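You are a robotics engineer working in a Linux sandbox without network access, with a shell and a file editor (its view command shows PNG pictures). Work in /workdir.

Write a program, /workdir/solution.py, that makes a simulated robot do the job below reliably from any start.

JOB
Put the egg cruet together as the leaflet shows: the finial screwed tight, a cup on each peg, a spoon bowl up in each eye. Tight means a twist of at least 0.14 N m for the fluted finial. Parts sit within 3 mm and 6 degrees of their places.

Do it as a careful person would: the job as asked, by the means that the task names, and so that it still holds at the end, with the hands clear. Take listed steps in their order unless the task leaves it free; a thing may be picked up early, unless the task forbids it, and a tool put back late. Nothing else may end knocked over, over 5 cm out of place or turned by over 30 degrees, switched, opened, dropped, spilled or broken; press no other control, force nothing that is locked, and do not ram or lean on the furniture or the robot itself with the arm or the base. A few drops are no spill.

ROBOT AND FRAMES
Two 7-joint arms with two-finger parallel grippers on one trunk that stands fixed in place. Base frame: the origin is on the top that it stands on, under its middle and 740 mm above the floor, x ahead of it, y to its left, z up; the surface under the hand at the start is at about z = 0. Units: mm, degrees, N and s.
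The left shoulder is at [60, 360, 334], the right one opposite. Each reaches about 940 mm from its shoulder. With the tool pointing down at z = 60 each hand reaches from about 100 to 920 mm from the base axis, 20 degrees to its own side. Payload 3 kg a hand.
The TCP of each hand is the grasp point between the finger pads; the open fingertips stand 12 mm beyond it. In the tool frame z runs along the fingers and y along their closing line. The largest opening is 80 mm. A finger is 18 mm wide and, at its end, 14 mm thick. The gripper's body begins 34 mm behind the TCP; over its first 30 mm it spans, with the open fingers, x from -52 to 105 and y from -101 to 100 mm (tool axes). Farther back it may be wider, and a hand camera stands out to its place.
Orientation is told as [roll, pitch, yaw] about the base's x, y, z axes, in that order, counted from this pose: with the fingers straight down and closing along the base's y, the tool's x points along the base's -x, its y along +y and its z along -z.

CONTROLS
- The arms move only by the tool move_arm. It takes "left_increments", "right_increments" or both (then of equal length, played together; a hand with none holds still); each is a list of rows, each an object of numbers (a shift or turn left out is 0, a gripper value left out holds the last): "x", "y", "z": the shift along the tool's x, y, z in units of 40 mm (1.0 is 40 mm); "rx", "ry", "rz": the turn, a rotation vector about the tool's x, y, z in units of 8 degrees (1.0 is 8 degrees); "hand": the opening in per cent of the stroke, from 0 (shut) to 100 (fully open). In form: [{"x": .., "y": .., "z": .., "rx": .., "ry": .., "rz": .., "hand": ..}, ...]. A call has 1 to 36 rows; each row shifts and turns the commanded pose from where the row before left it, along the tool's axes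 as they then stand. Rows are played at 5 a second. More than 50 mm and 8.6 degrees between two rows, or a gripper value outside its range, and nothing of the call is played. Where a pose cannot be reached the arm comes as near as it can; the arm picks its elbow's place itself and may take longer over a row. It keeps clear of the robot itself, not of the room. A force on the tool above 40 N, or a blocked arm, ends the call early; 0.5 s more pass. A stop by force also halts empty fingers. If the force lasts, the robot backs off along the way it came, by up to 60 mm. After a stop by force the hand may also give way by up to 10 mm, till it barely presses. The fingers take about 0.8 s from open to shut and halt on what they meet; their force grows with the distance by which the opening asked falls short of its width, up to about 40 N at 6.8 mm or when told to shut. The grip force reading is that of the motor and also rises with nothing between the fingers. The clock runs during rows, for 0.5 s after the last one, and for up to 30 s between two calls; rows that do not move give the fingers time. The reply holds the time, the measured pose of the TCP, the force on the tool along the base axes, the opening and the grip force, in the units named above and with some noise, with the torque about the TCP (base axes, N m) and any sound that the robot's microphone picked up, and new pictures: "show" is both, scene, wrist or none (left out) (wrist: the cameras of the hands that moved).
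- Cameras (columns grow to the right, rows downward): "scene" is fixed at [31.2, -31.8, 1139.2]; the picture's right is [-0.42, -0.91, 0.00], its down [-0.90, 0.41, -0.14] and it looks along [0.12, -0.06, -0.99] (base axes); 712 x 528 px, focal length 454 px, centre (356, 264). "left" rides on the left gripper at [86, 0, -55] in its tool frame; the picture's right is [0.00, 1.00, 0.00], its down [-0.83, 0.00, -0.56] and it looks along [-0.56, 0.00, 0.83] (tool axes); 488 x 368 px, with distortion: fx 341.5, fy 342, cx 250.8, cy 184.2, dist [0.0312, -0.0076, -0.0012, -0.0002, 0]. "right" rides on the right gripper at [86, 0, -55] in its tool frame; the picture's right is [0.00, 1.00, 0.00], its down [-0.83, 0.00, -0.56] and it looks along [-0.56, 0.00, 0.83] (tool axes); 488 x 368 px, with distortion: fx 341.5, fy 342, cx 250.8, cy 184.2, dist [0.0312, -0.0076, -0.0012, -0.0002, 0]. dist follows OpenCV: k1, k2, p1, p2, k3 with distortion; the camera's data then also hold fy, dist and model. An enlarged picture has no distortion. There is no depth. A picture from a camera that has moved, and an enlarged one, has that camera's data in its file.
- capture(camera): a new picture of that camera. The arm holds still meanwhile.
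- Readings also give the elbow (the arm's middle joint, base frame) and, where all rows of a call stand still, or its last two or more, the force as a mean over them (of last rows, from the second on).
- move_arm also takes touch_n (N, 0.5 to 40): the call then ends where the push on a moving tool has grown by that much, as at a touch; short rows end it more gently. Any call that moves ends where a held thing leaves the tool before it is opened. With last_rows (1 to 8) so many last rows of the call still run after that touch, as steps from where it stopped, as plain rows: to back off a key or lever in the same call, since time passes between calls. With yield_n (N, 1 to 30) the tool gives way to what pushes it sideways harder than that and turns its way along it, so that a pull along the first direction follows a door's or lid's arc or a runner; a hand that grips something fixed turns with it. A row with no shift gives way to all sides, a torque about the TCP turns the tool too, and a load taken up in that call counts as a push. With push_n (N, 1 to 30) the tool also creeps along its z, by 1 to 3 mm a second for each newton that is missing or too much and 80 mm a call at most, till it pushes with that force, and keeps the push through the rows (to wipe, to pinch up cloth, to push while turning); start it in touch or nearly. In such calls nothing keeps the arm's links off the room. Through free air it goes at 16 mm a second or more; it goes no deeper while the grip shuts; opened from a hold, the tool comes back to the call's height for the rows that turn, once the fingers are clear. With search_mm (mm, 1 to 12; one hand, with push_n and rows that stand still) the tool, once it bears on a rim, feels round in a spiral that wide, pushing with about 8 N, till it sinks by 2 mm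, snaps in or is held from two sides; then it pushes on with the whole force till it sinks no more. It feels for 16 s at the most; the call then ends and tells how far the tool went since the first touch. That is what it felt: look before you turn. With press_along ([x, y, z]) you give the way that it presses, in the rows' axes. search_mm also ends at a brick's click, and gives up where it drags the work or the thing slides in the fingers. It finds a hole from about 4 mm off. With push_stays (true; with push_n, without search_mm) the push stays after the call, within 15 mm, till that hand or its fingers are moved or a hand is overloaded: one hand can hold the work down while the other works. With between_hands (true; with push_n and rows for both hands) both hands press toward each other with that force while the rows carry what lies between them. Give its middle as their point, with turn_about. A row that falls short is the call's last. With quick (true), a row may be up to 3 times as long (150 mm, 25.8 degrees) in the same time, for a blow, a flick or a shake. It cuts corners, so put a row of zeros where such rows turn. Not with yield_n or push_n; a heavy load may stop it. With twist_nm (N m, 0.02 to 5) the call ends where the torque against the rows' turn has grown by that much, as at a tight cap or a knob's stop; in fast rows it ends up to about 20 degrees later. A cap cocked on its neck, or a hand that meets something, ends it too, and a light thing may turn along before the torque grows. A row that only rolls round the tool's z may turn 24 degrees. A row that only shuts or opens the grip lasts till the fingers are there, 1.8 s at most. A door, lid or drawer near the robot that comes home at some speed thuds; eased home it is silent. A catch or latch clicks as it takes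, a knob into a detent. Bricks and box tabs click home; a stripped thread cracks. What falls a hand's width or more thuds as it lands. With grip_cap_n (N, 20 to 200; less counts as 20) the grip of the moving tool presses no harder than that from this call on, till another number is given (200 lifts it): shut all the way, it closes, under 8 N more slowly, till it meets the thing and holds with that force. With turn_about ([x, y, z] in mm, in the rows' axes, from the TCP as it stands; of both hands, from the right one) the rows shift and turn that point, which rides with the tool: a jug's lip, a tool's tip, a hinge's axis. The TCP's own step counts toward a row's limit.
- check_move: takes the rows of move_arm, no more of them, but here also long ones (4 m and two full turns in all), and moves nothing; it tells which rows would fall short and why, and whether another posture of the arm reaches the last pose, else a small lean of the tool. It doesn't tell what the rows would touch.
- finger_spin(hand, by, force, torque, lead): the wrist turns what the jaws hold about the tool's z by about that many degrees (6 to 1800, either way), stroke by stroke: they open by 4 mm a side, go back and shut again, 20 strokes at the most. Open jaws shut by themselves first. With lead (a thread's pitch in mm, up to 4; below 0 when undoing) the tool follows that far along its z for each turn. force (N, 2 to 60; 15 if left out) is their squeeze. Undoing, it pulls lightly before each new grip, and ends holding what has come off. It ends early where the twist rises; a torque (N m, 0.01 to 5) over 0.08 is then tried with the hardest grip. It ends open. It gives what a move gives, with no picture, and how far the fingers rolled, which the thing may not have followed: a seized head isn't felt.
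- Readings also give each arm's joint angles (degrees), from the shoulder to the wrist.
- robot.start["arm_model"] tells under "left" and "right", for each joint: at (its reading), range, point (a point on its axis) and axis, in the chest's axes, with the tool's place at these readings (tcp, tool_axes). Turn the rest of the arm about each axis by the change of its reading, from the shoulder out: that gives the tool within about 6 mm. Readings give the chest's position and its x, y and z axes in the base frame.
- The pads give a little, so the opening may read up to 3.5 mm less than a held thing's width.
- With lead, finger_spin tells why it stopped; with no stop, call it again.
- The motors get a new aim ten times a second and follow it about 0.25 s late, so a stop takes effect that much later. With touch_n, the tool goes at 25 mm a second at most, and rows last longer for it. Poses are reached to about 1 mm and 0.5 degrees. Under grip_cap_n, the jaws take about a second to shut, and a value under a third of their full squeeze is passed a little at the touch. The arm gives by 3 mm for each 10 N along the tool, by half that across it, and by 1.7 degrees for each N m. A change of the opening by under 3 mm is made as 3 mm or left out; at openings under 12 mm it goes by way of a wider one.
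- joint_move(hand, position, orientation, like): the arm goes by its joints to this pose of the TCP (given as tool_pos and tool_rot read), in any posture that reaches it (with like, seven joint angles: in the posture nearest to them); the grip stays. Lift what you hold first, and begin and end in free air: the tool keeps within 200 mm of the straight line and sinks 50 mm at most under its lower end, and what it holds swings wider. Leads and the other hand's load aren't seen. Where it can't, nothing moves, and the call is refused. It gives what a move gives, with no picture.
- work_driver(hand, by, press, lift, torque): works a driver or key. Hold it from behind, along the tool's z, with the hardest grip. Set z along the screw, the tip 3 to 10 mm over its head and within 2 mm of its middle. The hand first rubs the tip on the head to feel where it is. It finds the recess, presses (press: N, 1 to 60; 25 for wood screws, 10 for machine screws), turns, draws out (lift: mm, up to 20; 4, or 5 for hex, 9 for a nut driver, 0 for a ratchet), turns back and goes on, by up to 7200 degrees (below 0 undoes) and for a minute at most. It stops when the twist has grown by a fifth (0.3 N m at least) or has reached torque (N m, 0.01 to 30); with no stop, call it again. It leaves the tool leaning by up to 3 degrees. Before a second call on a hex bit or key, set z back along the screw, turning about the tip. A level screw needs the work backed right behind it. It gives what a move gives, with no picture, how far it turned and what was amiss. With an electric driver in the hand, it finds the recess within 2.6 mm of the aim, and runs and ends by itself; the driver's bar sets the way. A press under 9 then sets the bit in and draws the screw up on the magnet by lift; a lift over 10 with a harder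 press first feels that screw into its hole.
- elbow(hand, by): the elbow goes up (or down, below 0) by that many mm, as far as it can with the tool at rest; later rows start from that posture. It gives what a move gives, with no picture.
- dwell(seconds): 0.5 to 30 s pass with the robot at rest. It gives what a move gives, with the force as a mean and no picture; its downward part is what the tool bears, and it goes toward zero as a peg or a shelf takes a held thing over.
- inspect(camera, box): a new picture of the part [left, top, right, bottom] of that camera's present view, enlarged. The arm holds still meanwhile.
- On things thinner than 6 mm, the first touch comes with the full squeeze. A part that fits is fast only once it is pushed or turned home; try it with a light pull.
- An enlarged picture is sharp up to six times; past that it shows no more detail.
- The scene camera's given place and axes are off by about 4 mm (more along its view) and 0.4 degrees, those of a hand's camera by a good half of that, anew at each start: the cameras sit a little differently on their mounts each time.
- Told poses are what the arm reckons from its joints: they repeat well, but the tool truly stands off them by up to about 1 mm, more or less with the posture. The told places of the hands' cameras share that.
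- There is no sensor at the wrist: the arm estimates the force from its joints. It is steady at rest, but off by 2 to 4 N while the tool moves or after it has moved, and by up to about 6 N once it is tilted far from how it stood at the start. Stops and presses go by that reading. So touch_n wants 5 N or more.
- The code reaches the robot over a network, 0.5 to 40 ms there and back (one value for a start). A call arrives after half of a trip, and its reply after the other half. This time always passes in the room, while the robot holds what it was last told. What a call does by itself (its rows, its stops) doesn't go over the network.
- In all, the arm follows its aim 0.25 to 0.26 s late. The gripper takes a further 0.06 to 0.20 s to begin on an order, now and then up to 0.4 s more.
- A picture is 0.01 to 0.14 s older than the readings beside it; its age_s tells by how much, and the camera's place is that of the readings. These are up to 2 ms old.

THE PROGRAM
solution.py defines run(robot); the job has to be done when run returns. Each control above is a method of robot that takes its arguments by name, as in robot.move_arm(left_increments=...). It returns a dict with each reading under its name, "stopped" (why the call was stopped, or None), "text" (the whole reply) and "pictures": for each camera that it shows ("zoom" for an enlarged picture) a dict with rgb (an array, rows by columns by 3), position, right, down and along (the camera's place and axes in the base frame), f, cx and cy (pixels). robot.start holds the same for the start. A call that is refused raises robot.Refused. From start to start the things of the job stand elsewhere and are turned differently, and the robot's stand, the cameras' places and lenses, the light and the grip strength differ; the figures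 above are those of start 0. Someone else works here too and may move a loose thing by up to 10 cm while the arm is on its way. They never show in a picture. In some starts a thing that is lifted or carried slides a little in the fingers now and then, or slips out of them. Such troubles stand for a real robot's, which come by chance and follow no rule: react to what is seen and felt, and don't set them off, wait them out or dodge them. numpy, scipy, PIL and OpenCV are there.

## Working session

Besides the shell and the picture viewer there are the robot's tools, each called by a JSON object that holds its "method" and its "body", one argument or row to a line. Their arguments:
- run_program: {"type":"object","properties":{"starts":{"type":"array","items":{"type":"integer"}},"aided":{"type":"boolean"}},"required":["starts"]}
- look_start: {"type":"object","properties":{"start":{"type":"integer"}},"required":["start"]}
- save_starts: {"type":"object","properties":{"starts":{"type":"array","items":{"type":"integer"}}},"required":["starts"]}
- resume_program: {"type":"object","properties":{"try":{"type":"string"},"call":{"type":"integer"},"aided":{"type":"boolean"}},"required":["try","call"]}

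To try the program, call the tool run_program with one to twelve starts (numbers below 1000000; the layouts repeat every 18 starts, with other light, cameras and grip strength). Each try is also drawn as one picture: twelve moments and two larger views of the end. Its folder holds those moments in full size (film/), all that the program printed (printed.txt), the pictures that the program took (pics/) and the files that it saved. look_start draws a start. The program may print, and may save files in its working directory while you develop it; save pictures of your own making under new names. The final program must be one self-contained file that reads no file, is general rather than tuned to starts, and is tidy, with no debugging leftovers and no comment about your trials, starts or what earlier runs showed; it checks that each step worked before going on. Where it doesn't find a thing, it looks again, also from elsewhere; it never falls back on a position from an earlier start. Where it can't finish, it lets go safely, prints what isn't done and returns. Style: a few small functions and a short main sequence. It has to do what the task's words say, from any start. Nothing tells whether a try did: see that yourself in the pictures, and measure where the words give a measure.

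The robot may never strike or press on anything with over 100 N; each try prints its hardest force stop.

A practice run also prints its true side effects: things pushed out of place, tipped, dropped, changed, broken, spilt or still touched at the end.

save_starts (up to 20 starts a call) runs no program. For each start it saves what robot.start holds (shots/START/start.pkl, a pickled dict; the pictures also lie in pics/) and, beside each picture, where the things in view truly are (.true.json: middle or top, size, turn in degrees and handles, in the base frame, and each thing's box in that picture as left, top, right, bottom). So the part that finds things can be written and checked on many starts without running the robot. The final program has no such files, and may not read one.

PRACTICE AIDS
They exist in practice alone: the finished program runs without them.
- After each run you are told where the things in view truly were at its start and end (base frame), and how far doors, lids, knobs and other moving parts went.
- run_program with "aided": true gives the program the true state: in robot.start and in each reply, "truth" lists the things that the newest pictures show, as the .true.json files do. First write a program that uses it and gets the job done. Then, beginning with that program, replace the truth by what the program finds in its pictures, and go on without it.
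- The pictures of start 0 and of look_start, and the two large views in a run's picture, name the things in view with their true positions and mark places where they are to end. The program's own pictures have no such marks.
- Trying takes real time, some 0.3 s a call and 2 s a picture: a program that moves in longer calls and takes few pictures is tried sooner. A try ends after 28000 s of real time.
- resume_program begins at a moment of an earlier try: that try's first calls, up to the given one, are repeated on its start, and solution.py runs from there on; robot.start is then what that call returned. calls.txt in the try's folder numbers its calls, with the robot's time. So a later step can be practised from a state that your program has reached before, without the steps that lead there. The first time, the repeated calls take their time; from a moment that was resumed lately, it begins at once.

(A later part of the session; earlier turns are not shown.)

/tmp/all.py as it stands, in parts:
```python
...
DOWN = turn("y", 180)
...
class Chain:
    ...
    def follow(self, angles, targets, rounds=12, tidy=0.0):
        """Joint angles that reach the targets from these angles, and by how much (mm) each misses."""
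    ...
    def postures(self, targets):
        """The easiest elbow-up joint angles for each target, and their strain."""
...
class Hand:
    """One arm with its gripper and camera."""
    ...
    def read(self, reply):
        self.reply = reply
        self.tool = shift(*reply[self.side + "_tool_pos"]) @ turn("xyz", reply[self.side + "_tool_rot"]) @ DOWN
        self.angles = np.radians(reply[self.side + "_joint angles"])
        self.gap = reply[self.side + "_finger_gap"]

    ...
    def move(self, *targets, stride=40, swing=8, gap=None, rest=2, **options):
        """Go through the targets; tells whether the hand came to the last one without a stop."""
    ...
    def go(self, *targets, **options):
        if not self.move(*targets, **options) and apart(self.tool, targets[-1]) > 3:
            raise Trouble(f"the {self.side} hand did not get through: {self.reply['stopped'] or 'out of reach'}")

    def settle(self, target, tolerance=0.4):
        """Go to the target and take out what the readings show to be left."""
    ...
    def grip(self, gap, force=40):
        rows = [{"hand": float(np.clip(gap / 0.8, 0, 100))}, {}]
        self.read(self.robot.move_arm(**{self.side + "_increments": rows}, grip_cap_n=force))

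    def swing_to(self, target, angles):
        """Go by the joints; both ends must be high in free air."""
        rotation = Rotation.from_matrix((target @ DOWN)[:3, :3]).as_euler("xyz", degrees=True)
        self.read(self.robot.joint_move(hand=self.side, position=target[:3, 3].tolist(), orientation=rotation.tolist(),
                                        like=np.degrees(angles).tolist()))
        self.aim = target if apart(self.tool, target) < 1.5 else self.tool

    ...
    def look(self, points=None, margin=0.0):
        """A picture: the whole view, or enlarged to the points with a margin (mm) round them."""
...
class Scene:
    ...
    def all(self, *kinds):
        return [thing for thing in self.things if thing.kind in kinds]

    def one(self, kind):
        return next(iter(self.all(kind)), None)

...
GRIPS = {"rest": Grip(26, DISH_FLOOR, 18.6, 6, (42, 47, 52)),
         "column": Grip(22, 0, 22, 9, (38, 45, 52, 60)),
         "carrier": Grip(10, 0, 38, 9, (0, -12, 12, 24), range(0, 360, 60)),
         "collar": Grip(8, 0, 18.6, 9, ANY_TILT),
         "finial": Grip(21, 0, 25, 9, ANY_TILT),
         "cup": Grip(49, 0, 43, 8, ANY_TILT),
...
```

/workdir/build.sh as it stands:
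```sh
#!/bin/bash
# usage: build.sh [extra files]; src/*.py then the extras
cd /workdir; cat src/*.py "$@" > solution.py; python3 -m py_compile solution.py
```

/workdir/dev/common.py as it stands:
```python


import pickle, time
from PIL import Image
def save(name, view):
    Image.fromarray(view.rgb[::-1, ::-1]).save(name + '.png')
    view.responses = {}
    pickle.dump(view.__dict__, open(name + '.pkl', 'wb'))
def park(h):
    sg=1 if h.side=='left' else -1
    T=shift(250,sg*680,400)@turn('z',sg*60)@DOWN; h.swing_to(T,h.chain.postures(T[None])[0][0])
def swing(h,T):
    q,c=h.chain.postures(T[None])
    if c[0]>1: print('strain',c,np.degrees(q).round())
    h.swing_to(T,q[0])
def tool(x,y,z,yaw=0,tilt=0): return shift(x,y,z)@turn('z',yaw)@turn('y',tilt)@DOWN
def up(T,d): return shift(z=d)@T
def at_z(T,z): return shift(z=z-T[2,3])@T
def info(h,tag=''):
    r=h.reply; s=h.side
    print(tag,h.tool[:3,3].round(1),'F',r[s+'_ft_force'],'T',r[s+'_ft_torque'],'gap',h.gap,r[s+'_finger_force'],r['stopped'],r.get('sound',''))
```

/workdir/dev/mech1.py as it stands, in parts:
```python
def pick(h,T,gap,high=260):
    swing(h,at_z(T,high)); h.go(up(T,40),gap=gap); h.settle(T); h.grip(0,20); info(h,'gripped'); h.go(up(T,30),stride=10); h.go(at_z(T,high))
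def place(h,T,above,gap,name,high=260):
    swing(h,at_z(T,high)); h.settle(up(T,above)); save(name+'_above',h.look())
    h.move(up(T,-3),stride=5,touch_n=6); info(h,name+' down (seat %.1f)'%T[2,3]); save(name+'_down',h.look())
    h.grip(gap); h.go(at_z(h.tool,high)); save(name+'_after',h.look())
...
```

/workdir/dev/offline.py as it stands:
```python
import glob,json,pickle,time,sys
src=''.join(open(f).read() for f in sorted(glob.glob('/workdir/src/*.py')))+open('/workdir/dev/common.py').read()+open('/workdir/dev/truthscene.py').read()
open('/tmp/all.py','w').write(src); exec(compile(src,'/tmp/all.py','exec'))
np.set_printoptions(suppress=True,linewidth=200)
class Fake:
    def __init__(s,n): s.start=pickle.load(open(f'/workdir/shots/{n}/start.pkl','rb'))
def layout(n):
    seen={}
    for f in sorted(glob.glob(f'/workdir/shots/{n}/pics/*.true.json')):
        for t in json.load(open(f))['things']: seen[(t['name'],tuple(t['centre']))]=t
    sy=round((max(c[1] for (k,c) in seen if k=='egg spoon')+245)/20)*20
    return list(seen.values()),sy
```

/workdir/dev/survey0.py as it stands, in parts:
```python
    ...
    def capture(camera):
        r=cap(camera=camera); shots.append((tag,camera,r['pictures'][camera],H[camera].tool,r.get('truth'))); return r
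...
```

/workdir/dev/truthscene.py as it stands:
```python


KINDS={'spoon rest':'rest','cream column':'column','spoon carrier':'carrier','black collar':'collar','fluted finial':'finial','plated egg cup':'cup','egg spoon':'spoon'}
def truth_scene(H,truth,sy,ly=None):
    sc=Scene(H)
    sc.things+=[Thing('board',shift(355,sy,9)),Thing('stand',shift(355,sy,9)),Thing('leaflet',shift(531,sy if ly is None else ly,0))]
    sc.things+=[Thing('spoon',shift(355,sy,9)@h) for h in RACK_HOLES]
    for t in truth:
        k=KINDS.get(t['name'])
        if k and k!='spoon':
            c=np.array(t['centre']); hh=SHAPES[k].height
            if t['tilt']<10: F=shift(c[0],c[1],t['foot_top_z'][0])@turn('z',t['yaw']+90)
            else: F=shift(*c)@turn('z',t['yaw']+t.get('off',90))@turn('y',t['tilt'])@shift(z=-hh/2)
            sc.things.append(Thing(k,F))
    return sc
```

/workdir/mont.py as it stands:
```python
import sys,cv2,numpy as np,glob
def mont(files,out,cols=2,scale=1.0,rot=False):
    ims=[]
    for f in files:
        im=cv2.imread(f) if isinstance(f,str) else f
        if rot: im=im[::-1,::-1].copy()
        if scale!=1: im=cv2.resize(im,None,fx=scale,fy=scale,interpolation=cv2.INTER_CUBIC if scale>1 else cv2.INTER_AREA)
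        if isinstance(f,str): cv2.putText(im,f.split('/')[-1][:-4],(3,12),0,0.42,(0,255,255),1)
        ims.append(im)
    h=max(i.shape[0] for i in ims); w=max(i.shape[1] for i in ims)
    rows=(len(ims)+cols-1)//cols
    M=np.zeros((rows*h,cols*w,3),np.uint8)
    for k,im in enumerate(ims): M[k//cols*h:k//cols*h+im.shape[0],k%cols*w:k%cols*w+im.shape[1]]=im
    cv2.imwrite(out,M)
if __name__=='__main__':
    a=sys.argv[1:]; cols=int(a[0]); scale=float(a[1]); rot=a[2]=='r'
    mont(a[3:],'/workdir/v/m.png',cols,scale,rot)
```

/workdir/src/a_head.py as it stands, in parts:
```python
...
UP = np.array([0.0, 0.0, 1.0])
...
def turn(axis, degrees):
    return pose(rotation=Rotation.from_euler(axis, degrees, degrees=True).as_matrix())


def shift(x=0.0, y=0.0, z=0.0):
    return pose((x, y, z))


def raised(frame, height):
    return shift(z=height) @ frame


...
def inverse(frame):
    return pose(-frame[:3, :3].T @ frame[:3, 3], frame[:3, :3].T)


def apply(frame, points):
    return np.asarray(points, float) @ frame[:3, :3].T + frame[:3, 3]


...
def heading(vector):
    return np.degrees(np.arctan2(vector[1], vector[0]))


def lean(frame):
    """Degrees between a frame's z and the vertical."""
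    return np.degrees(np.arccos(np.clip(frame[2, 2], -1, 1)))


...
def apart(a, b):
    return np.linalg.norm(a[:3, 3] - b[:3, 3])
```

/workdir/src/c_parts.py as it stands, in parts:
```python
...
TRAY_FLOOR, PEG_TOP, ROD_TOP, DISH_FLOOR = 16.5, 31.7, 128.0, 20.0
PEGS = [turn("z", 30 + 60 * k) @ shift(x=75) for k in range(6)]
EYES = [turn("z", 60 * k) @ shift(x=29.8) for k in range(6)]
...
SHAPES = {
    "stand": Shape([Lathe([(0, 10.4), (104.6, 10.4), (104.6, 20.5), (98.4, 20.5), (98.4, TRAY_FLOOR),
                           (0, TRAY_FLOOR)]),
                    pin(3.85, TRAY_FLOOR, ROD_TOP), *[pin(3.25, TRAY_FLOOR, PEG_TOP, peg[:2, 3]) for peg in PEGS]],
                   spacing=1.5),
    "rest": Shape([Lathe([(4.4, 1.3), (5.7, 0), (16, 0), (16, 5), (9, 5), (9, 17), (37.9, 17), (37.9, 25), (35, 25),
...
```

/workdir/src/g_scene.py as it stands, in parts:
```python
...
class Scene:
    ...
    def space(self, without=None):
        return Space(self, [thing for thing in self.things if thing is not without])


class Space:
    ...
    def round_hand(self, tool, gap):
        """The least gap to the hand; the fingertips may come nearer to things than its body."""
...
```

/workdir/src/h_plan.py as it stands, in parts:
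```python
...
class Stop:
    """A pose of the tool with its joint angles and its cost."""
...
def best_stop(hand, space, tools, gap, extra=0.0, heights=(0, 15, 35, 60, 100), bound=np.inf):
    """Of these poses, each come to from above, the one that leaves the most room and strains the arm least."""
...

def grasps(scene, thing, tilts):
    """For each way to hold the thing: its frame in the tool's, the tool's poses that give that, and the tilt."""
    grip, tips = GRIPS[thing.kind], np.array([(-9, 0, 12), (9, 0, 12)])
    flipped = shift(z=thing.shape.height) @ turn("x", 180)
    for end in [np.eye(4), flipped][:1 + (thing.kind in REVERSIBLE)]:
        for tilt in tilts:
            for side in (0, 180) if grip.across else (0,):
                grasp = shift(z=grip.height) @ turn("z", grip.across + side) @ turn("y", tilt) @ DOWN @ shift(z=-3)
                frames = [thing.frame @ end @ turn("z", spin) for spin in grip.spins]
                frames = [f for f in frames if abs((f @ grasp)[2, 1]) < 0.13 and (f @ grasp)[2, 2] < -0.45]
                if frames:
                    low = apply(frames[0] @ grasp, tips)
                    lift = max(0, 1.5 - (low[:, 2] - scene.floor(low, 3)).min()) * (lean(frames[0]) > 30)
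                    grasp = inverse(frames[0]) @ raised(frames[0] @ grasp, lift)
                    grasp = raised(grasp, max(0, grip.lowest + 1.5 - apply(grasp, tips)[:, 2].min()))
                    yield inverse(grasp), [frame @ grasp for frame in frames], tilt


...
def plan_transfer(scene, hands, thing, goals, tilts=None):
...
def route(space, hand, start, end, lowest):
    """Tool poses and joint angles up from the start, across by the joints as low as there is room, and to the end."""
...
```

```bash
cd /workdir && cat > /tmp/t2.py <<'EOF'
exec(open('/workdir/dev/offline.py').read())
n=11; rb=Fake(n); H=[Hand(rb,s) for s in('left','right')]
print(rb.start['arm_model']['left']['range'])
tr,sy=layout(n); sc=truth_scene(H,tr,sy); S=sc.one('stand').frame
for t in [c for c in sc.all('cup') if lean(c.frame)>30]+sc.all('spoon')[:1]:
    print(t.frame.round(2)); sp=sc.space()
    for hold,tools,tilt in grasps(sc,t,GRIPS[t.kind].tilts):
        print(tilt,len(tools),tools[0][:3,3].round(),tools[0][:3,2].round(2),round(sp.round_hand(tools[0],GRIPS[t.kind].open),1),[h.chain.postures(np.array(tools))[1].round(2) for h in H])
EOF
python3 /tmp/t2.py
```

```text
[[-164.0, 164.0], [-99.0, 99.0], [-164.0, 164.0], [6.0, 174.0], [-164.0, 164.0], [-33.0, 179.0], [-209.0, 119.0]]
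[[ -0.1    0.02  -0.99 575.85]
 [ -0.    -1.    -0.02 306.47]
 [ -0.99   0.     0.1   16.18]
 [  0.     0.     0.     1.  ]]
-30 1 [525. 306.  23.] [ 0.81  0.01 -0.59] -19.0 [array([inf]), array([0.49])]
30 1 [525. 306.  23.] [ 0.81  0.01 -0.59] -38.0 [array([inf]), array([2.48])]
-38 1 [525. 306.  23.] [ 0.72  0.01 -0.69] -17.2 [array([inf]), array([0.36])]
38 1 [525. 306.  23.] [ 0.72  0.01 -0.69] -22.5 [array([inf]), array([1.15])]
-45 1 [525. 306.  24.] [ 0.63  0.01 -0.78] -9.7 [array([inf]), array([0.24])]
45 1 [525. 306.  24.] [ 0.63  0.01 -0.78] -9.7 [array([4.07]), array([0.3])]
-52 1 [526. 306.  24.] [ 0.53  0.01 -0.85] -5.1 [array([3.73]), array([0.15])]
52 1 [526. 306.  24.] [ 0.53  0.01 -0.85] -2.3 [array([4.2]), array([0.12])]
-60 1 [526. 306.  24.] [ 0.41  0.01 -0.91] -5.3 [array([2.84]), array([0.15])]
60 1 [526. 306.  24.] [ 0.41  0.01 -0.91] 5.8 [array([2.84]), array([0.13])]
[[   1.    0.    0.  314.]
 [   0.    1.    0. -265.]
 [   0.    0.    1.    9.]
 [   0.    0.    0.    1.]]
0 1 [ 314. -265.  114.] [ 0.  0. -1.] 20.0 [array([1.25]), array([inf])]
0 1 [ 314. -265.  114.] [-0. -0. -1.] 20.0 [array([0.]), array([inf])]
-15 1 [ 314. -266.  114.] [ 0.    0.26 -0.97] 16.8 [array([1.12]), array([inf])]
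-15 1 [ 314. -264.  114.] [-0.   -0.26 -0.97] 20.0 [array([0.01]), array([inf])]
15 1 [ 314. -264.  114.] [-0.   -0.26 -0.97] 20.0 [array([1.17]), array([inf])]
15 1 [ 314. -266.  114.] [ 0.    0.26 -0.97] 20.0 [array([0.]), array([inf])]
-30 1 [ 314. -266.  114.] [ 0.    0.5  -0.87] -7.0 [array([1.32]), array([inf])]
-30 1 [ 314. -264.  114.] [-0.   -0.5  -0.87] 20.0 [array([0.44]), array([inf])]
30 1 [ 314. -264.  114.] [-0.   -0.5  -0.87] 20.0 [array([1.16]), array([3.08])]
30 1 [ 314. -266.  114.] [ 0.    0.5  -0.87] 15.4 [array([0.09]), array([inf])]
-38 1 [ 314. -267.  113.] [ 0.    0.62 -0.79] -13.5 [array([inf]), array([inf])]
-38 1 [ 314. -263.  113.] [-0.   -0.62 -0.79] 20.0 [array([0.55]), array([4.88])]
38 1 [ 314. -263.  113.] [-0.   -0.62 -0.79] 20.0 [array([0.61]), array([2.13])]
38 1 [ 314. -267.  113.] [ 0.    0.62 -0.79] 9.8 [array([inf]), array([inf])]
-45 1 [ 314. -267.  113.] [ 0.    0.71 -0.71] -12.9 [array([inf]), array([inf])]
-45 1 [ 314. -263.  113.] [-0.   -0.71 -0.71] 20.0 [array([1.14]), array([3.39])]
45 1 [ 314. -263.  113.] [-0.   -0.71 -0.71] 20.0 [array([1.14]), array([1.43])]
45 1 [ 314. -267.  113.] [ 0.    0.71 -0.71] 5.3 [array([inf]), array([inf])]
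```

```bash
cd /workdir && cat > /tmp/t3.py <<'EOF'
exec(open('/workdir/dev/offline.py').read())
for n in (0,11,15):
  rb=Fake(n); H=[Hand(rb,s) for s in('left','right')]
  tr,sy=layout(n); sc=truth_scene(H,tr,sy); S=sc.one('stand').frame
  for t in sc.all('spoon'):
    out=''
    for across in (90,0):
        sp=sc.space()
        for h in H:
            best=(99,0,0)
            for side in (0,180):
                for tilt in (0,15,-15,30,-30,38,-38,45,-45,52,-52):
                    T=t.frame@shift(z=102)@turn('z',across+side)@turn('y',tilt)@DOWN@shift(z=-3)
                    st=best_stop(h,sp,[T],23 if across else 32)
                    best=min(best,(round(st.cost+abs(tilt)/100,2),side,tilt))
            out+=' %s-%s %5.2f %3d %3d |'%('F' if across else 'E',h.side[0],*best)
    print(t.frame[:2,3],out); sc.things.remove(t)
EOF
python3 /tmp/t3.py
```

```text
[ 314. -365.]  F-l  0.37 180 -30 | F-r  3.62   0  52 | E-l  0.86 180 -15 | E-r  0.52   0  52 |
[ 314. -415.]  F-l  0.94 180 -30 | F-r  4.87   0 -38 | E-l 99.00   0   0 | E-r  0.52   0  52 |
[ 314. -465.]  F-l  1.46 180 -38 | F-r  1.21   0 -52 | E-l 99.00   0   0 | E-r  0.51   0  45 |
[ 254. -365.]  F-l  0.96   0  15 | F-r 99.00   0   0 | E-l  1.40 180 -30 | E-r  1.38   0  52 |
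[ 254. -415.]  F-l  0.90   0  30 | F-r 99.00   0   0 | E-l 99.00   0   0 | E-r  1.28   0  52 |
[ 254. -465.]  F-l  1.06   0  38 | F-r  2.31   0 -52 | E-l 99.00   0   0 | E-r  1.04   0  52 |
[ 314. -265.]  F-l  0.02 180   0 | F-r  1.39   0  52 | E-l  0.02   0   0 | E-r  0.53   0  45 |
[ 314. -315.]  F-l  0.20 180 -15 | F-r  3.71   0  45 | E-l  0.18 180 -15 | E-r  0.52   0  52 |
[ 314. -365.]  F-l  0.37 180 -30 | F-r  3.39   0 -52 | E-l  0.82 180 -15 | E-r  0.52   0  52 |
[ 254. -265.]  F-l  0.16 180 -15 | F-r  2.63   0  52 | E-l  0.38   0  30 | E-r  1.10   0  52 |
[ 254. -315.]  F-l  0.88   0  38 | F-r 99.00   0   0 | E-l  0.49   0  38 | E-r  1.32   0  52 |
[ 254. -365.]  F-l  0.95   0  15 | F-r 99.00   0   0 | E-l  1.36 180 -30 | E-r  1.39   0  52 |
[ 314. -165.]  F-l  0.00 180   0 | F-r  0.53   0  45 | E-l  0.00   0   0 | E-r  0.43   0  38 |
[ 314. -215.]  F-l  0.00 180   0 | F-r  1.34   0  38 | E-l  0.00   0   0 | E-r  0.47   0  45 |
[ 314. -265.]  F-l  0.03 180   0 | F-r  2.48   0  45 | E-l  0.02   0   0 | E-r  0.53   0  45 |
[ 254. -165.]  F-l  0.00 180   0 | F-r  0.61   0  52 | E-l  0.00   0   0 | E-r  0.62   0  52 |
[ 254. -215.]  F-l  0.00 180   0 | F-r  1.29   0  52 | E-l  0.00   0   0 | E-r  0.82   0  52 |
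[ 254. -265.]  F-l  0.17 180 -15 | F-r  2.63   0  52 | E-l  0.38   0  30 | E-r  1.10   0  52 |
```

```bash
cd /workdir && sed -i "s/t.get('off',90)/t.get('off',-90)/" dev/truthscene.py && python3 - <<'EOF'
s=open('src/h_plan.py').read()
old=s[s.index("                    low = apply(frames[0] @ grasp, tips)"):s.index("                    grasp = raised(grasp, max(0, grip.lowest")]
new='''                    if lean(frames[0]) > 30:
                        lift = apply(frames[0], grip.height * UP)[2] - 7.5 - apply(frames[0] @ grasp, tips)[:, 2].min()
                        grasp = inverse(frames[0]) @ raised(frames[0] @ grasp, lift)
'''
s=s.replace(old,new).replace("def grasps(scene, thing, tilts):","def grasps(thing, tilts):").replace("grasps(scene, thing, tilts)","grasps(thing, tilts)")
open('src/h_plan.py','w').write(s)
EOF
cat > dev/mech2.py <<'EOF'


def desc(st):
    T=st.tool; return '%s yaw %d tilt %d c %.2f'%(T[:3,3].round(),heading(np.cross(T[:3,1],UP)),np.degrees(np.arcsin(T[2,0])),st.cost)
class Mech:
    def __init__(s,robot,n,sy,ly):
        s.robot=robot; s.H=[Hand(robot,x) for x in('left','right')]; s.active=None
        import json,glob
        s.sc=truth_scene(s.H,LAYOUT,sy,ly); S=s.sc.one('stand').frame; s.S=S
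        z=TRAY_FLOOR; s.seats={}
        for k in('rest','column','carrier','collar','finial'): s.seats[k]=[S@shift(z=z)]; z+=SHAPES[k].height
        s.seats['cup']=[S@p@shift(z=TRAY_FLOOR) for p in PEGS]; s.seats['spoon']=[S@e@turn('z',180)@shift(z=TRAY_FLOOR+DISH_FLOOR+20) for e in EYES]
    def travel(s,h,stop,lowest=240):
        tools,angles=route(s.sc.space(h.held),h,Stop(h.tool,h.angles),stop,lowest)
        if h.held: h.go(*tools,stop.tool)
        else: h.go(tools[0],rest=0); h.swing_to(tools[-1],angles[-1]); h.go(stop.tool)
    def use(s,h):
        for o in s.H:
            if o is not h and abs(o.tool[1,3])<600:
                sg=1 if o.side=='left' else -1
                T=shift(250,sg*680,400)@turn('z',sg*60)@DOWN; s.travel(o,Stop(T,o.chain.postures(T[None])[0][0]))
    def hover(s,h,stop,d):
        T=raised(stop.tool,d); return Stop(T,h.chain.follow(stop.angles,T[None])[0][0])
    def take(s,t,tilts=None,hands=None):
        p=plan_transfer(s.sc,hands or s.H,t,s.seats[t.kind],tilts); h=p.hand; g=GRIPS[t.kind]
        print('==',t.kind,h.side,desc(p.pick),'->',desc(p.place))
        s.use(h); s.travel(h,s.hover(h,p.pick,60)); h.grip(g.open); h.move(p.pick.tool,touch_n=8,stride=20); info(h,'at'); h.settle(p.pick.tool)
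        h.grip(0,20); info(h,'gripped'); h.held,h.hold=t,p.hold; h.go(raised(p.pick.tool,LIFT.get(t.kind,20)),stride=15)
        return p
    def put(s,p,above,name,release=True,touch=True):
        h=p.hand; t=h.held; g=GRIPS[t.kind]
        s.travel(h,s.hover(h,p.place,above),100); h.settle(raised(p.place.tool,above)); info(h,'above'); save(name+'_above',h.look())
        if touch: h.move(raised(p.place.tool,-3),stride=5,touch_n=6)
        else: h.move(p.place.tool,stride=5,touch_n=6)
        info(h,'down (seat %.1f)'%p.place.tool[2,3])
        t.frame=p.place.tool@p.hold; s.seats[t.kind]=[x for x in s.seats[t.kind] if apart(x,t.frame)>2]
        if release: s.release(h,name,above)
    def release(s,h,name,above):
        g=GRIPS[h.held.kind]; h.grip(g.width+(8 if g.width>6 else 5)); info(h,'open'); h.held=None; h.go(raised(h.tool,max(above,60)),stride=15); h.grip(80); save(name+'_after',h.look())
LIFT={'spoon':45}
def run(robot):
    m=Mech(robot,11,-20,-32); sc=m.sc
    for h in m.H: h.go(at_z(h.tool,380))
    for k,above in (('rest',120),('column',90),('carrier',50),('collar',34)):
        m.put(m.take(sc.one(k)),above,k)
    m.put(m.take(sc.one('finial')),22,'finial')
EOF
cat > dev/layout.py <<'EOF'
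exec(open('/workdir/dev/offline.py').read())
tr,sy=layout(int(sys.argv[1])); open('/workdir/dev/lay.py','w').write('\nLAYOUT=%r\n'%[{k:t[k] for k in('name','centre','yaw','tilt','foot_top_z')} for t in tr])
EOF
python3 dev/layout.py 11; ./build.sh dev/common.py dev/truthscene.py dev/lay.py dev/mech2.py
```

```text
(no output)
```

{"method": "run_program", "body": {
  "starts": [11],
  "aided": true
}}

```text
start 11: the program crashed; ended at 125 s after 68 calls; force stops 0; side effects: none; picture: runs/009_start11/film.png
truly, at the start (base frame, mm): spoon rest middle [450.0, 140.0, 24.0], turned -90.0 degrees; cream column middle [327.0, 188.0, 29.0], turned -159.0 degrees; spoon carrier middle [450.0, -180.0, 17.0], turned -90.0 degrees; black collar middle [268.0, 375.0, 16.0], turned -136.0 degrees; plated egg cup middle [219.0, 159.0, 36.0], turned 39.0 degrees; plated egg cup middle [136.0, 104.0, 27.0], turned 3.0 degrees; plated egg cup middle [357.0, 295.0, 36.0], turned -148.0 degrees; plated egg cup middle [549.0, 306.0, 19.0], turned 91.0 degrees; egg spoon middle [314.0, -266.0, 65.0], turned -90.0 degrees; plated egg cup middle [440.0, 235.0, 36.0], turned -90.0 degrees; plated egg cup middle [459.0, 336.0, 36.0], turned 172.0 degrees; fluted finial middle [355.0, -180.0, 29.0], turned -90.0 degrees; cruet leaflet middle [627.0, -32.0, 133.0], turned -89.0 degrees; cruet stand middle [355.0, -20.0, 73.0], turned -90.0 degrees; cruet board middle [355.0, -20.0, 22.0], turned -90.0 degrees
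truly, at the end (base frame, mm): spoon rest middle [355.0, -21.0, 40.0], turned -120.0 degrees; cream column middle [355.0, -20.0, 75.0], turned 150.0 degrees; spoon carrier middle [355.0, -20.0, 103.0], turned 150.0 degrees; black collar middle [268.0, 375.0, 16.0], turned -136.0 degrees; plated egg cup middle [219.0, 159.0, 36.0], turned 39.0 degrees; egg spoon middle [254.0, -265.0, 65.0], turned -90.0 degrees; plated egg cup middle [136.0, 104.0, 27.0], turned 3.0 degrees; plated egg cup middle [357.0, 295.0, 36.0], turned -148.0 degrees; plated egg cup middle [549.0, 306.0, 19.0], turned 91.0 degrees; egg spoon middle [314.0, -266.0, 65.0], turned -90.0 degrees; plated egg cup middle [440.0, 235.0, 36.0], turned -90.0 degrees; plated egg cup middle [459.0, 336.0, 36.0], turned 172.0 degrees; fluted finial middle [355.0, -180.0, 29.0], turned -90.0 degrees
0.14] gap 21.1 16.7 stopped in row 20 (left hand): the force on the tool changed by as much as was asked; the commanded pose now lies on the row's line, as far along as the tool got 
open [353.5 -22.4  78.4] F [-0.1, 1.0, 1.5] T [-0.21, 0.05, 0.13] gap 30.0 0.0 None 
== carrier left [ 450. -180.   22.] yaw 0 tilt 0 c 2.03 -> [355. -20. 109.] yaw -120 tilt 0 c 3.04
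at [ 450.2 -179.7   22.9] F [-1.1, 0.4, 1.1] T [-0.01, -0.2, 0.2] gap 55.7 0.1 None 
gripped [ 449.6 -180.6   22.8] F [-2.1, 1.2, 1.4] T [-0.07, -0.27, 0.12] gap 37.6 20.7 None 
above [355.5 -20.2 158.8] F [-0.6, 1.3, -0.4] T [-0.2, -0.17, 0.09] gap 37.6 20.3 None 
down (seat 109.0) [355.3 -19.7 108.7] F [0.3, 0.5, 1.5] T [-0.07, -0.1, 0.1] gap 37.6 20.8 stopped in row 13 (left hand): the force on the tool changed by as much as was asked; the commanded pose now lies on the row's line, as far along as the tool got 
open [355.3 -19.7 108.7] F [0.3, 0.7, 1.2] T [-0.07, -0.09, 0.1] gap 45.8 0.0 None 
== collar right [268. 374.  25.] yaw -91 tilt 29 c 1.01 -> [356. -19. 128.] yaw 59 tilt 29 c 0.06
Traceback (most recent call last):
  File "solution.py", line 857, in run
    m.put(m.take(sc.one(k)),above,k)
          ~~~~~~^^^^^^^^^^^
  File "solution.py", line 839, in take
    s.use(h); s.travel(h,s.hover(h,p.pick,60)); h.grip(g.open); h.move(p.pick.tool,touch_n=8,stride=20); info(h,'at'); h.settle(p.pick.tool)
              ~~~~~~~~^^^^^^^^^^^^^^^^^^^^^^^^
  File "solution.py", line 828, in travel
    else: h.go(tools[0],rest=0); h.swing_to(tools[-1],angles[-1]); h.go(stop.tool)
                                 ~~~~~~~~~~^^^^^^^^^^^^^^^^^^^^^^
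  File "solution.py", line 572, in swing_to
    self.read(self.robot.joint_move(hand=self.side, position=target[:3, 3].tolist(), orientation=rotation.tolist(),
              ~~~~~~~~~~~~~~~~~~~~~^^^^^^^^^^^^^^^^^^^^^^^^^^^^^^^^^^^^^^^^^^^^^^^^^^^^^^^^^^^^^^^^^^^^^^^^^^^^^^^^
Refused: it found no way there; nothing moved
```

```bash
cd /workdir && cut -c1-150 runs/009_start11/printed.txt | head -20; cd runs/009_start11; python3 ../../mont.py 3 1 n rest_above.png rest_after.png column_above.png column_after.png carrier_above.png carrier_after.png; tail -12 calls.txt
```

```text
== rest left [450. 138.  45.] yaw -90 tilt 52 c 2.33 -> [354. -22.  61.] yaw -120 tilt 51 c 0.67
at [450.  137.6  45.2] F [-3.1, 1.3, -0.6] T [-0.15, -0.21, -0.04] gap 30.6 0.0 None 
gripped [450.  137.6  45.2] F [-3.2, 1.2, -0.5] T [-0.12, -0.22, -0.05] gap 17.5 17.5 None 
above [354.1 -21.6 181. ] F [-2.1, 0.6, -0.4] T [-0.21, -0.22, -0.02] gap 17.5 17.8 None 
down (seat 61.5) [353.9 -22.9  61.1] F [-1.4, 2.3, 1.5] T [-0.18, -0.09, 0.03] gap 17.5 18.0 stopped in row 26 (left hand): the force on the tool chan
open [353.9 -22.9  61. ] F [-1.0, 1.8, 1.1] T [-0.2, -0.07, 0.03] gap 26.4 0.1 None 
== column left [328. 186.  33.] yaw -69 tilt 52 c 0.19 -> [354. -22.  79.] yaw -120 tilt 51 c 0.66
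at [328.1 185.8  33.4] F [-1.3, 0.6, 1.3] T [-0.26, -0.09, 0.28] gap 40.1 0.1 None 
gripped [327.4 185.7  32.4] F [-1.6, 1.5, 1.8] T [-0.27, -0.15, 0.3] gap 21.1 17.3 None 
above [353.4 -21.7 169.3] F [1.1, 2.4, -0.1] T [-0.24, 0.05, 0.07] gap 21.1 17.0 None 
down (seat 79.3) [353.6 -22.4  78.5] F [-0.1, 1.3, 2.5] T [-0.18, 0.06, 0.14] gap 21.1 16.7 stopped in row 20 (left hand): the force on the tool chang
open [353.5 -22.4  78.4] F [-0.1, 1.0, 1.5] T [-0.21, 0.05, 0.13] gap 30.0 0.0 None 
== carrier left [ 450. -180.   22.] yaw 0 tilt 0 c 2.03 -> [355. -20. 109.] yaw -120 tilt 0 c 3.04
at [ 450.2 -179.7   22.9] F [-1.1, 0.4, 1.1] T [-0.01, -0.2, 0.2] gap 55.7 0.1 None 
gripped [ 449.6 -180.6   22.8] F [-2.1, 1.2, 1.4] T [-0.07, -0.27, 0.12] gap 37.6 20.7 None 
above [355.5 -20.2 158.8] F [-0.6, 1.3, -0.4] T [-0.2, -0.17, 0.09] gap 37.6 20.3 None 
down (seat 109.0) [355.3 -19.7 108.7] F [0.3, 0.5, 1.5] T [-0.07, -0.1, 0.1] gap 37.6 20.8 stopped in row 13 (left hand): the force on the tool change
open [355.3 -19.7 108.7] F [0.3, 0.7, 1.2] T [-0.07, -0.09, 0.1] gap 45.8 0.0 None 
== collar right [268. 374.  25.] yaw -91 tilt 29 c 1.01 -> [356. -19. 128.] yaw 59 tilt 29 c 0.06
Traceback (most recent call last):
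56 108.0 s move_arm
57 109.3 s move_arm
58 109.4 s capture
59 112.6 s move_arm
60 113.7 s move_arm
61 115.4 s move_arm
62 116.8 s move_arm
63 116.8 s capture
64 119.9 s move_arm
65 123.3 s joint_move
66 124.4 s move_arm
67 125.3 s move_arm
```

View /workdir/v/m.png

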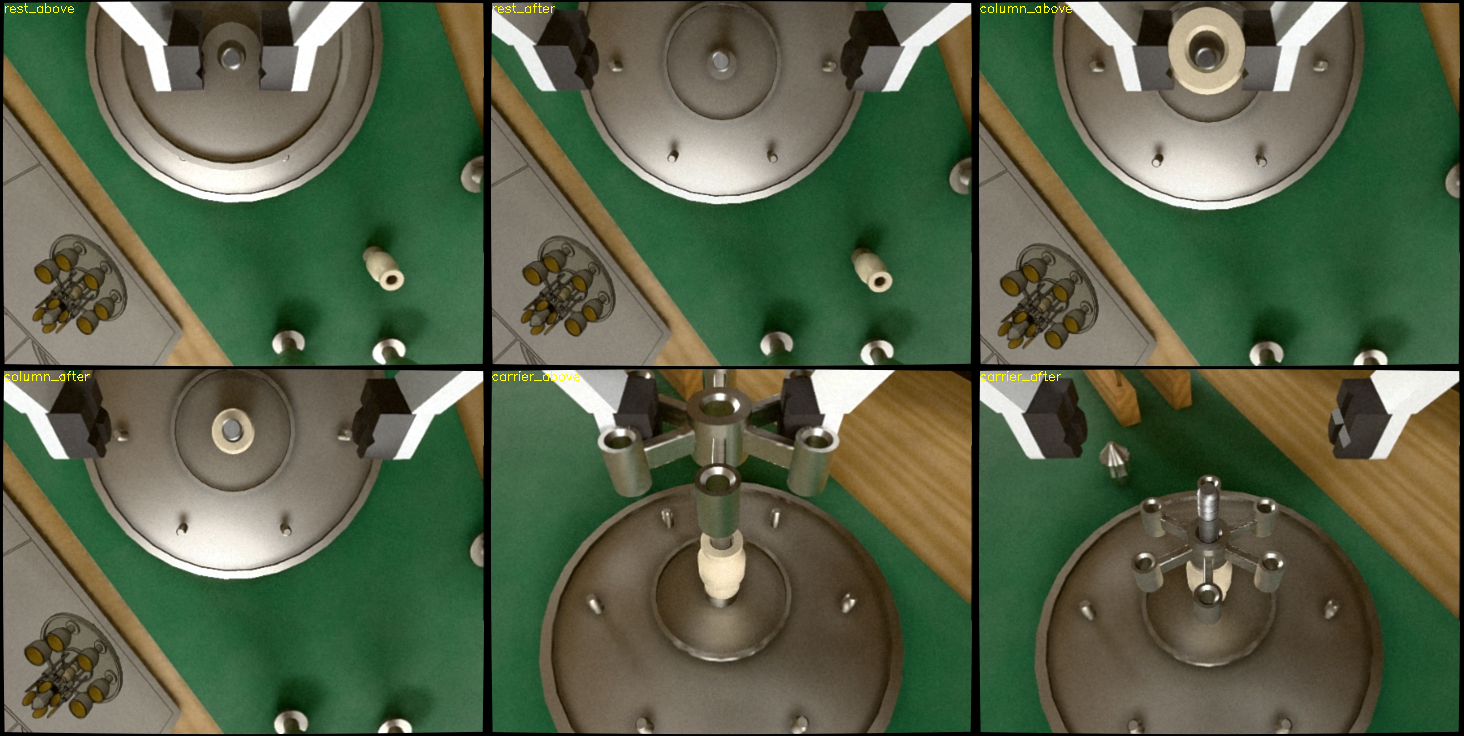

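```bash
cd /workdir
python3 - <<'EOF'
s=open('dev/mech2.py').read()
s=s.replace("""        if h.held: h.go(*tools,stop.tool)
        else: h.go(tools[0],rest=0); h.swing_to(tools[-1],angles[-1]); h.go(stop.tool)
""","""        h.go(*tools,stop.tool); d=np.degrees(h.angles-stop.angles)
        if np.abs(d).max()>10: print('posture off',d.round())
""")
a=s.index("def run(robot)")
open('dev/mech2.py','w').write(s[:a])
open('dev/m3.py','w').write('''def run(robot):
    m=Mech(robot,11,-20,-32); sc=m.sc
    for k in('rest','column','carrier'): sc.one(k).frame=m.seats[k][0]
    m.put(m.take(sc.one('collar')),34,'collar')
    m.put(m.take(sc.one('finial')),22,'finial')
''')
EOF
./build.sh dev/common.py dev/truthscene.py dev/lay.py dev/mech2.py dev/m3.py
```

```text
(no output)
```

{"method": "resume_program", "body": {
  "try": "009_start11",
  "call": 63,
  "aided": true
}}

```text
start 11: the program crashed; ended at 117 s after 0 calls; force stops 0; side effects: none; picture: runs/010_start11/film.png
truly, at the start (base frame, mm): spoon rest middle [450.0, 140.0, 24.0], turned -90.0 degrees; cream column middle [327.0, 188.0, 29.0], turned -159.0 degrees; spoon carrier middle [450.0, -180.0, 17.0], turned -90.0 degrees; black collar middle [268.0, 375.0, 16.0], turned -136.0 degrees; plated egg cup middle [219.0, 159.0, 36.0], turned 39.0 degrees; plated egg cup middle [136.0, 104.0, 27.0], turned 3.0 degrees; plated egg cup middle [357.0, 295.0, 36.0], turned -148.0 degrees; plated egg cup middle [549.0, 306.0, 19.0], turned 91.0 degrees; egg spoon middle [314.0, -266.0, 65.0], turned -90.0 degrees; plated egg cup middle [440.0, 235.0, 36.0], turned -90.0 degrees; plated egg cup middle [459.0, 336.0, 36.0], turned 172.0 degrees; fluted finial middle [355.0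, -180.0, 29.0], turned -90.0 degrees; cruet leaflet middle [627.0, -32.0, 133.0], turned -89.0 degrees; cruet stand middle [355.0, -20.0, 73.0], turned -90.0 degrees; cruet board middle [355.0, -20.0, 22.0], turned -90.0 degrees
truly, at the end (base frame, mm): spoon rest middle [355.0, -21.0, 40.0], turned -120.0 degrees; cream column middle [355.0, -20.0, 75.0], turned 150.0 degrees; spoon carrier middle [355.0, -20.0, 103.0], turned 150.0 degrees; black collar middle [268.0, 375.0, 16.0], turned -136.0 degrees; plated egg cup middle [219.0, 159.0, 36.0], turned 39.0 degrees; egg spoon middle [254.0, -265.0, 65.0], turned -90.0 degrees; plated egg cup middle [136.0, 104.0, 27.0], turned 3.0 degrees; plated egg cup middle [357.0, 295.0, 36.0], turned -148.0 degrees; egg spoon middle [314.0, -266.0, 65.0], turned -90.0 degrees; plated egg cup middle [440.0, 235.0, 36.0], turned -90.0 degrees; plated egg cup middle [459.0, 336.0, 36.0], turned 172.0 degrees; fluted finial middle [355.0, -180.0, 29.0], turned -90.0 degrees; cruet stand middle [355.0, -20.0, 73.0], turned -90.0 degrees; cruet board middle [355.0, -20.0, 22.0], turned -90.0 degrees; cruet leaflet middle [627.0, -32.0, 133.0], turned -89.0 degrees
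Traceback (most recent call last):
  File "solution.py", line 854, in run
    m=Mech(robot,11,-20,-32); sc=m.sc
  File "solution.py", line 819, in __init__
    s.robot=robot; s.H=[Hand(robot,x) for x in('left','right')]; s.active=None
                        ~~~~^^^^^^^^^
  File "solution.py", line 513, in __init__
    self.aim, self.wide = self.tool, View(robot.start["pictures"][side])
                                          ~~~~~~~~~~~~~~~~~~~~~~~^^^^^^
KeyError: 'right'
```

```bash
cd /workdir && cat >> dev/common.py <<'EOF'
def resumed(robot):
    for side in ('left','right'):
        if side not in robot.start.get('pictures',{}):
            robot.start.setdefault('pictures',{})[side]=robot.capture(camera=side)['pictures'][side]
EOF
sed -i 's/s.robot=robot; s.H=/resumed(robot); s.robot=robot; s.H=/' dev/mech2.py; ./build.sh dev/common.py dev/truthscene.py dev/lay.py dev/mech2.py dev/m3.py
```

```text
(no output)
```

{"method": "resume_program", "body": {
  "try": "009_start11",
  "call": 63,
  "aided": true
}}

```text
start 11: the program ran to its end; ended at 216 s after 40 calls; force stops 0; side effects: none; picture: runs/011_start11/film.png
truly, at the start (base frame, mm): spoon rest middle [450.0, 140.0, 24.0], turned -90.0 degrees; cream column middle [327.0, 188.0, 29.0], turned -159.0 degrees; spoon carrier middle [450.0, -180.0, 17.0], turned -90.0 degrees; black collar middle [268.0, 375.0, 16.0], turned -136.0 degrees; plated egg cup middle [219.0, 159.0, 36.0], turned 39.0 degrees; plated egg cup middle [136.0, 104.0, 27.0], turned 3.0 degrees; plated egg cup middle [357.0, 295.0, 36.0], turned -148.0 degrees; plated egg cup middle [549.0, 306.0, 19.0], turned 91.0 degrees; egg spoon middle [314.0, -266.0, 65.0], turned -90.0 degrees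; plated egg cup middle [440.0, 235.0, 36.0], turned -90.0 degrees; plated egg cup middle [459.0, 336.0, 36.0], turned 172.0 degrees; fluted finial middle [355.0, -180.0, 29.0], turned -90.0 degrees; cruet leaflet middle [627.0, -32.0, 133.0], turned -89.0 degrees; cruet stand middle [355.0, -20.0, 73.0], turned -90.0 degrees; cruet board middle [355.0, -20.0, 22.0], turned -90.0 degrees
truly, at the end (base frame, mm): spoon rest middle [355.0, -21.0, 40.0], turned -120.0 degrees; cream column middle [355.0, -20.0, 75.0], turned 150.0 degrees; spoon carrier middle [355.0, -20.0, 103.0], turned 150.0 degrees; black collar middle [355.0, -20.0, 118.0], turned 15.0 degrees; plated egg cup middle [219.0, 159.0, 36.0], turned 39.0 degrees; plated egg cup middle [136.0, 104.0, 27.0], turned 3.0 degrees; plated egg cup middle [357.0, 295.0, 36.0], turned -148.0 degrees; egg spoon middle [314.0, -266.0, 65.0], turned -90.0 degrees; plated egg cup middle [440.0, 235.0, 36.0], turned -90.0 degrees; plated egg cup middle [459.0, 336.0, 36.0], turned 172.0 degrees; fluted finial middle [355.0, -20.0, 153.0], turned 15.0 degrees; cruet stand middle [355.0, -20.0, 73.0], turned -90.0 degrees; cruet board middle [355.0, -20.0, 22.0], turned -90.0 degrees; cruet leaflet middle [627.0, -32.0, 133.0], turned -89.0 degrees
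== collar right [268. 374.  25.] yaw -91 tilt 29 c 1.01 -> [356. -19. 128.] yaw 59 tilt 29 c 0.06
posture off [ 24.  -3. -20.  -0. -12.   1.  11.]
posture off [-14.   7.  15.  -4. -33.   7.  21.]
at [268.3 373.7  24.8] F [0.5, -0.8, -2.4] T [0.15, 0.02, -0.07] gap 36.9 0.0 None 
gripped [267.9 373.3  25.1] F [0.7, 0.1, -1.6] T [0.05, -0.02, -0.01] gap 17.3 16.7 None 
posture off [-14.   0.  15.   0.  -4.   1.   3.]
above [355.9 -18.4 161.7] F [1.0, -4.4, -2.9] T [0.31, 0.33, 0.14] gap 17.1 21.2 None 
down (seat 127.9) [356.3 -18.  130.1] F [0.2, -3.3, -1.9] T [0.2, 0.14, 0.05] gap 17.1 21.5 stopped in row 9 (right hand): the force on the tool changed by as much as was asked; the commanded pose now lies on the row's line, as far along as the tool got 
open [356.3 -18.  130.1] F [0.3, -3.5, -2.6] T [0.19, 0.13, 0.05] gap 27.2 0.1 None 
== finial left [ 355. -180.   33.] yaw -105 tilt 0 c 0.00 -> [355. -20. 150.] yaw 0 tilt 0 c 0.00
posture off [ 35.  -5. -28.  -1. -18.   3.  17.]
posture off [-23.   3.  24.  -1. -21.   2.  14.]
at [ 354.8 -180.1   34.1] F [0.1, -0.4, 1.8] T [-0.01, -0.2, 0.08] gap 42.8 0.1 None 
gripped [ 354.9 -180.    32.8] F [-0.3, 0.0, 2.0] T [-0.05, -0.21, 0.08] gap 24.9 18.2 None 
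posture off [-17.   0.  17.   0.  -2.  -0.   1.]
above [355.  -20.2 171.9] F [-2.8, 0.3, 0.2] T [-0.07, -0.36, 0.05] gap 24.9 17.5 None 
down (seat 149.5) [355.5 -19.7 156.5] F [0.1, 0.0, 2.8] T [-0.12, -0.08, 0.15] gap 24.9 17.8 stopped in row 5 (left hand): the force on the tool changed by as much as was asked; the commanded pose now lies on the row's line, as far along as the tool got 
open [354.5 -19.7 156.6] F [-0.5, -0.9, 1.7] T [-0.01, -0.15, 0.12] gap 32.9 0.1 None
```

```bash
cd /workdir && tail -3 runs/011_start11/calls.txt; cat > dev/m3.py <<'EOF'
def show(h,tag):
    r=h.robot.capture(camera=h.side)
    print(tag,[(t['name'][-6:],t['centre'],t['yaw'],t['tilt']) for t in r['truth'] if any(k in t['name'] for k in('finial','stand','carrier','collar'))])
def run(robot):
    m=Mech(robot,11,-20,-32); sc=m.sc; h=m.H[0]
    T=tool(355,-20,156.5); h.go(raised(T,30),gap=40); h.settle(T); show(h,'before')
    for by,lead in ((360,1.25),(360,1.25),(1800,1.25)):
        r=robot.finger_spin(hand='left',by=by,force=15,torque=0.2,lead=lead); h.read(r); h.aim=h.tool
        print([l for l in r['text'].split('\n') if not l.startswith(('right','chest','left_j','left_e'))]); print([k for k in r if not k.startswith(('left_','right_'))]); show(h,'after')
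        h.go(T)  if 0 else None
    h.go(raised(h.tool,60)); save('end',h.look()); show(h,'end')
EOF
./build.sh dev/common.py dev/truthscene.py dev/lay.py dev/mech2.py dev/m3.py
```

```text
101 214.2 s move_arm
102 215.7 s move_arm
103 215.7 s capture
```

{"method": "resume_program", "body": {
  "try": "011_start11",
  "call": 103,
  "aided": true
}}

```text
start 11: the program ran to its end; ended at 339 s after 15 calls; force stops 0; side effects: none; picture: runs/012_start11/film.png
truly, at the start (base frame, mm): spoon rest middle [450.0, 140.0, 24.0], turned -90.0 degrees; cream column middle [327.0, 188.0, 29.0], turned -159.0 degrees; spoon carrier middle [450.0, -180.0, 17.0], turned -90.0 degrees; black collar middle [268.0, 375.0, 16.0], turned -136.0 degrees; plated egg cup middle [219.0, 159.0, 36.0], turned 39.0 degrees; plated egg cup middle [136.0, 104.0, 27.0], turned 3.0 degrees; plated egg cup middle [357.0, 295.0, 36.0], turned -148.0 degrees; plated egg cup middle [549.0, 306.0, 19.0], turned 91.0 degrees; egg spoon middle [314.0, -266.0, 65.0], turned -90.0 degrees; plated egg cup middle [440.0, 235.0, 36.0], turned -90.0 degrees; plated egg cup middle [459.0, 336.0, 36.0], turned 172.0 degrees; fluted finial middle [355.0, -180.0, 29.0], turned -90.0 degrees; cruet leaflet middle [627.0, -32.0, 133.0], turned -89.0 degrees; cruet stand middle [355.0, -20.0, 73.0], turned -90.0 degrees; cruet board middle [355.0, -20.0, 22.0], turned -90.0 degrees
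truly, at the end (base frame, mm): spoon rest middle [355.0, -21.0, 40.0], turned -120.0 degrees; cream column middle [355.0, -20.0, 75.0], turned 150.0 degrees; spoon carrier middle [355.0, -20.0, 103.0], turned 150.0 degrees; black collar middle [355.0, -20.0, 118.0], turned 16.0 degrees; plated egg cup middle [219.0, 159.0, 36.0], turned 39.0 degrees; plated egg cup middle [136.0, 104.0, 27.0], turned 3.0 degrees; plated egg cup middle [357.0, 295.0, 36.0], turned -149.0 degrees; plated egg cup middle [549.0, 306.0, 19.0], turned 91.0 degrees; egg spoon middle [314.0, -266.0, 65.0], turned -90.0 degrees; plated egg cup middle [440.0, 235.0, 36.0], turned -90.0 degrees; plated egg cup middle [459.0, 336.0, 36.0], turned 172.0 degrees; fluted finial middle [355.0, -20.0, 147.0], turned 95.0 degrees; cruet stand middle [355.0, -20.0, 73.0], turned -90.0 degrees; cruet board middle [355.0, -20.0, 22.0], turned -90.0 degrees; cruet leaflet middle [627.0, -32.0, 133.0], turned -89.0 degrees
before [('arrier', [355.0, -20.0, 103.0], 150.0, 0), ('collar', [355.0, -20.0, 118.0], 16.0, 0), ('finial', [355.0, -20.0, 153.0], 15.0, 0), (' stand', [355.0, -20.0, 73.0], -90.0, 0)]
['time: 242.1', 'left_tool_pos: [355.4, -19.8, 154.9]', 'left_tool_rot: [-0.2, -0.5, 179.8]', 'left_ft_force: [-0.6, 1.8, 2.1]', 'left_mean force: [-0.56, 1.72, 2.07]', 'left_ft_torque: [-0.31, -0.21, 0.08]', 'left_finger_gap: 38.8', 'left_finger_force: 0.0', 'head pan, tilt: [-4.9, 65.3]', 'fingers rolled: 360.0', 'strokes: 3']
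['stopped', 'text', 'time', 'chest position', 'chest axes', 'head pan, tilt', 'fingers rolled', 'strokes', 'truth', 'pictures']
after [('arrier', [355.0, -20.0, 103.0], 150.0, 0), ('collar', [355.0, -20.0, 118.0], 16.0, 0), ('finial', [355.0, -20.0, 152.0], 15.0, 0), (' stand', [355.0, -20.0, 73.0], -90.0, 0)]
['time: 271.9', 'left_tool_pos: [355.2, -19.7, 153.6]', 'left_tool_rot: [-0.4, -0.5, 179.7]', 'left_ft_force: [0.0, 0.5, 0.9]', 'left_mean force: [0.11, 0.59, 0.93]', 'left_ft_torque: [-0.12, -0.21, 0.07]', 'left_finger_gap: 38.8', 'left_finger_force: 0.1', 'head pan, tilt: [-4.9, 65.3]', 'fingers rolled: 360.0', 'strokes: 4']
['stopped', 'text', 'time', 'chest position', 'chest axes', 'head pan, tilt', 'fingers rolled', 'strokes', 'truth', 'pictures']
after [('arrier', [355.0, -20.0, 103.0], 150.0, 0), ('collar', [355.0, -20.0, 118.0], 16.0, 0), ('finial', [355.0, -20.0, 151.0], 15.0, 0), (' stand', [355.0, -20.0, 73.0], -90.0, 0)]
['time: 337.1', 'left_tool_pos: [355.1, -19.7, 151.3]', 'left_tool_rot: [-0.2, -0.8, 79.5]', 'left_ft_force: [-0.9, -0.3, 0.6]', 'left_mean force: [-0.99, -0.33, 0.64]', 'left_ft_torque: [-0.05, -0.19, 0.0]', 'left_finger_gap: 38.8', 'left_finger_force: 0.0', 'head pan, tilt: [-4.9, 65.3]', 'fingers rolled: 1000.0', 'strokes: 7']
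['stopped', 'text', 'time', 'chest position', 'chest axes', 'head pan, tilt', 'fingers rolled', 'strokes', 'truth', 'pictures']
after [('arrier', [355.0, -20.0, 103.0], 150.0, 0), ('collar', [355.0, -20.0, 118.0], 16.0, 0), ('finial', [355.0, -20.0, 147.0], 95.0, 0), (' stand', [355.0, -20.0, 73.0], -90.0, 0)]
end [('arrier', [355.0, -20.0, 103.0], 150.0, 0), ('collar', [355.0, -20.0, 118.0], 16.0, 0), ('finial', [355.0, -20.0, 147.0], 95.0, 0), (' stand', [355.0, -20.0, 73.0], -90.0, 0)]
```

```bash
cd /workdir && tail -16 runs/012_start11/calls.txt; cat > dev/m3.py <<'EOF'
def show(h,tag):
    r=h.robot.capture(camera=h.side)
    print(tag,[(t['name'][-6:],t['centre'][2],t['yaw'],t['foot_top_z']) for t in r['truth'] if any(k in t['name'] for k in('finial','stand','carrier','collar'))])
def run(robot):
    m=Mech(robot,11,-20,-32); sc=m.sc; h=m.H[0]
    h.go(tool(355,-20,230,30)); h.go(tool(385,-20,190,0,-35)); h.move(h.aim); save('side0',h.look(np.array([[355,-20,128.]]),22))
    T=tool(355,-20,150.5); h.go(raised(T,60),gap=40); h.settle(T); show(h,'before')
    for by,lead in ((720,1.25),(720,1.25)):
        r=robot.finger_spin(hand='left',by=by,force=15,torque=0.2,lead=lead); h.read(r); h.aim=h.tool
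        print(r['stopped'],r['fingers rolled'],r['strokes'],r['time'],r['left_tool_pos'], r['text'][:200].split('\n')[0], r['text'].split('\n')[-1]); show(h,'after')
    h.go(raised(h.tool,80)); h.go(tool(355,-20,230,30));h.go(tool(385,-20,190,0,-35)); h.move(h.aim); save('side1',h.look(np.array([[355,-20,128.]]),22))
EOF
./build.sh dev/common.py dev/truthscene.py dev/lay.py dev/mech2.py dev/m3.py
```

```text
103 216.0 s capture
104 216.0 s capture
105 217.2 s move_arm
106 218.7 s move_arm
107 220.0 s move_arm
108 221.3 s move_arm
109 221.4 s capture
110 242.1 s finger_spin
111 242.1 s capture
112 271.9 s finger_spin
113 271.9 s capture
114 337.1 s finger_spin
115 337.1 s capture
116 338.5 s move_arm
117 338.5 s capture
118 338.6 s capture
```

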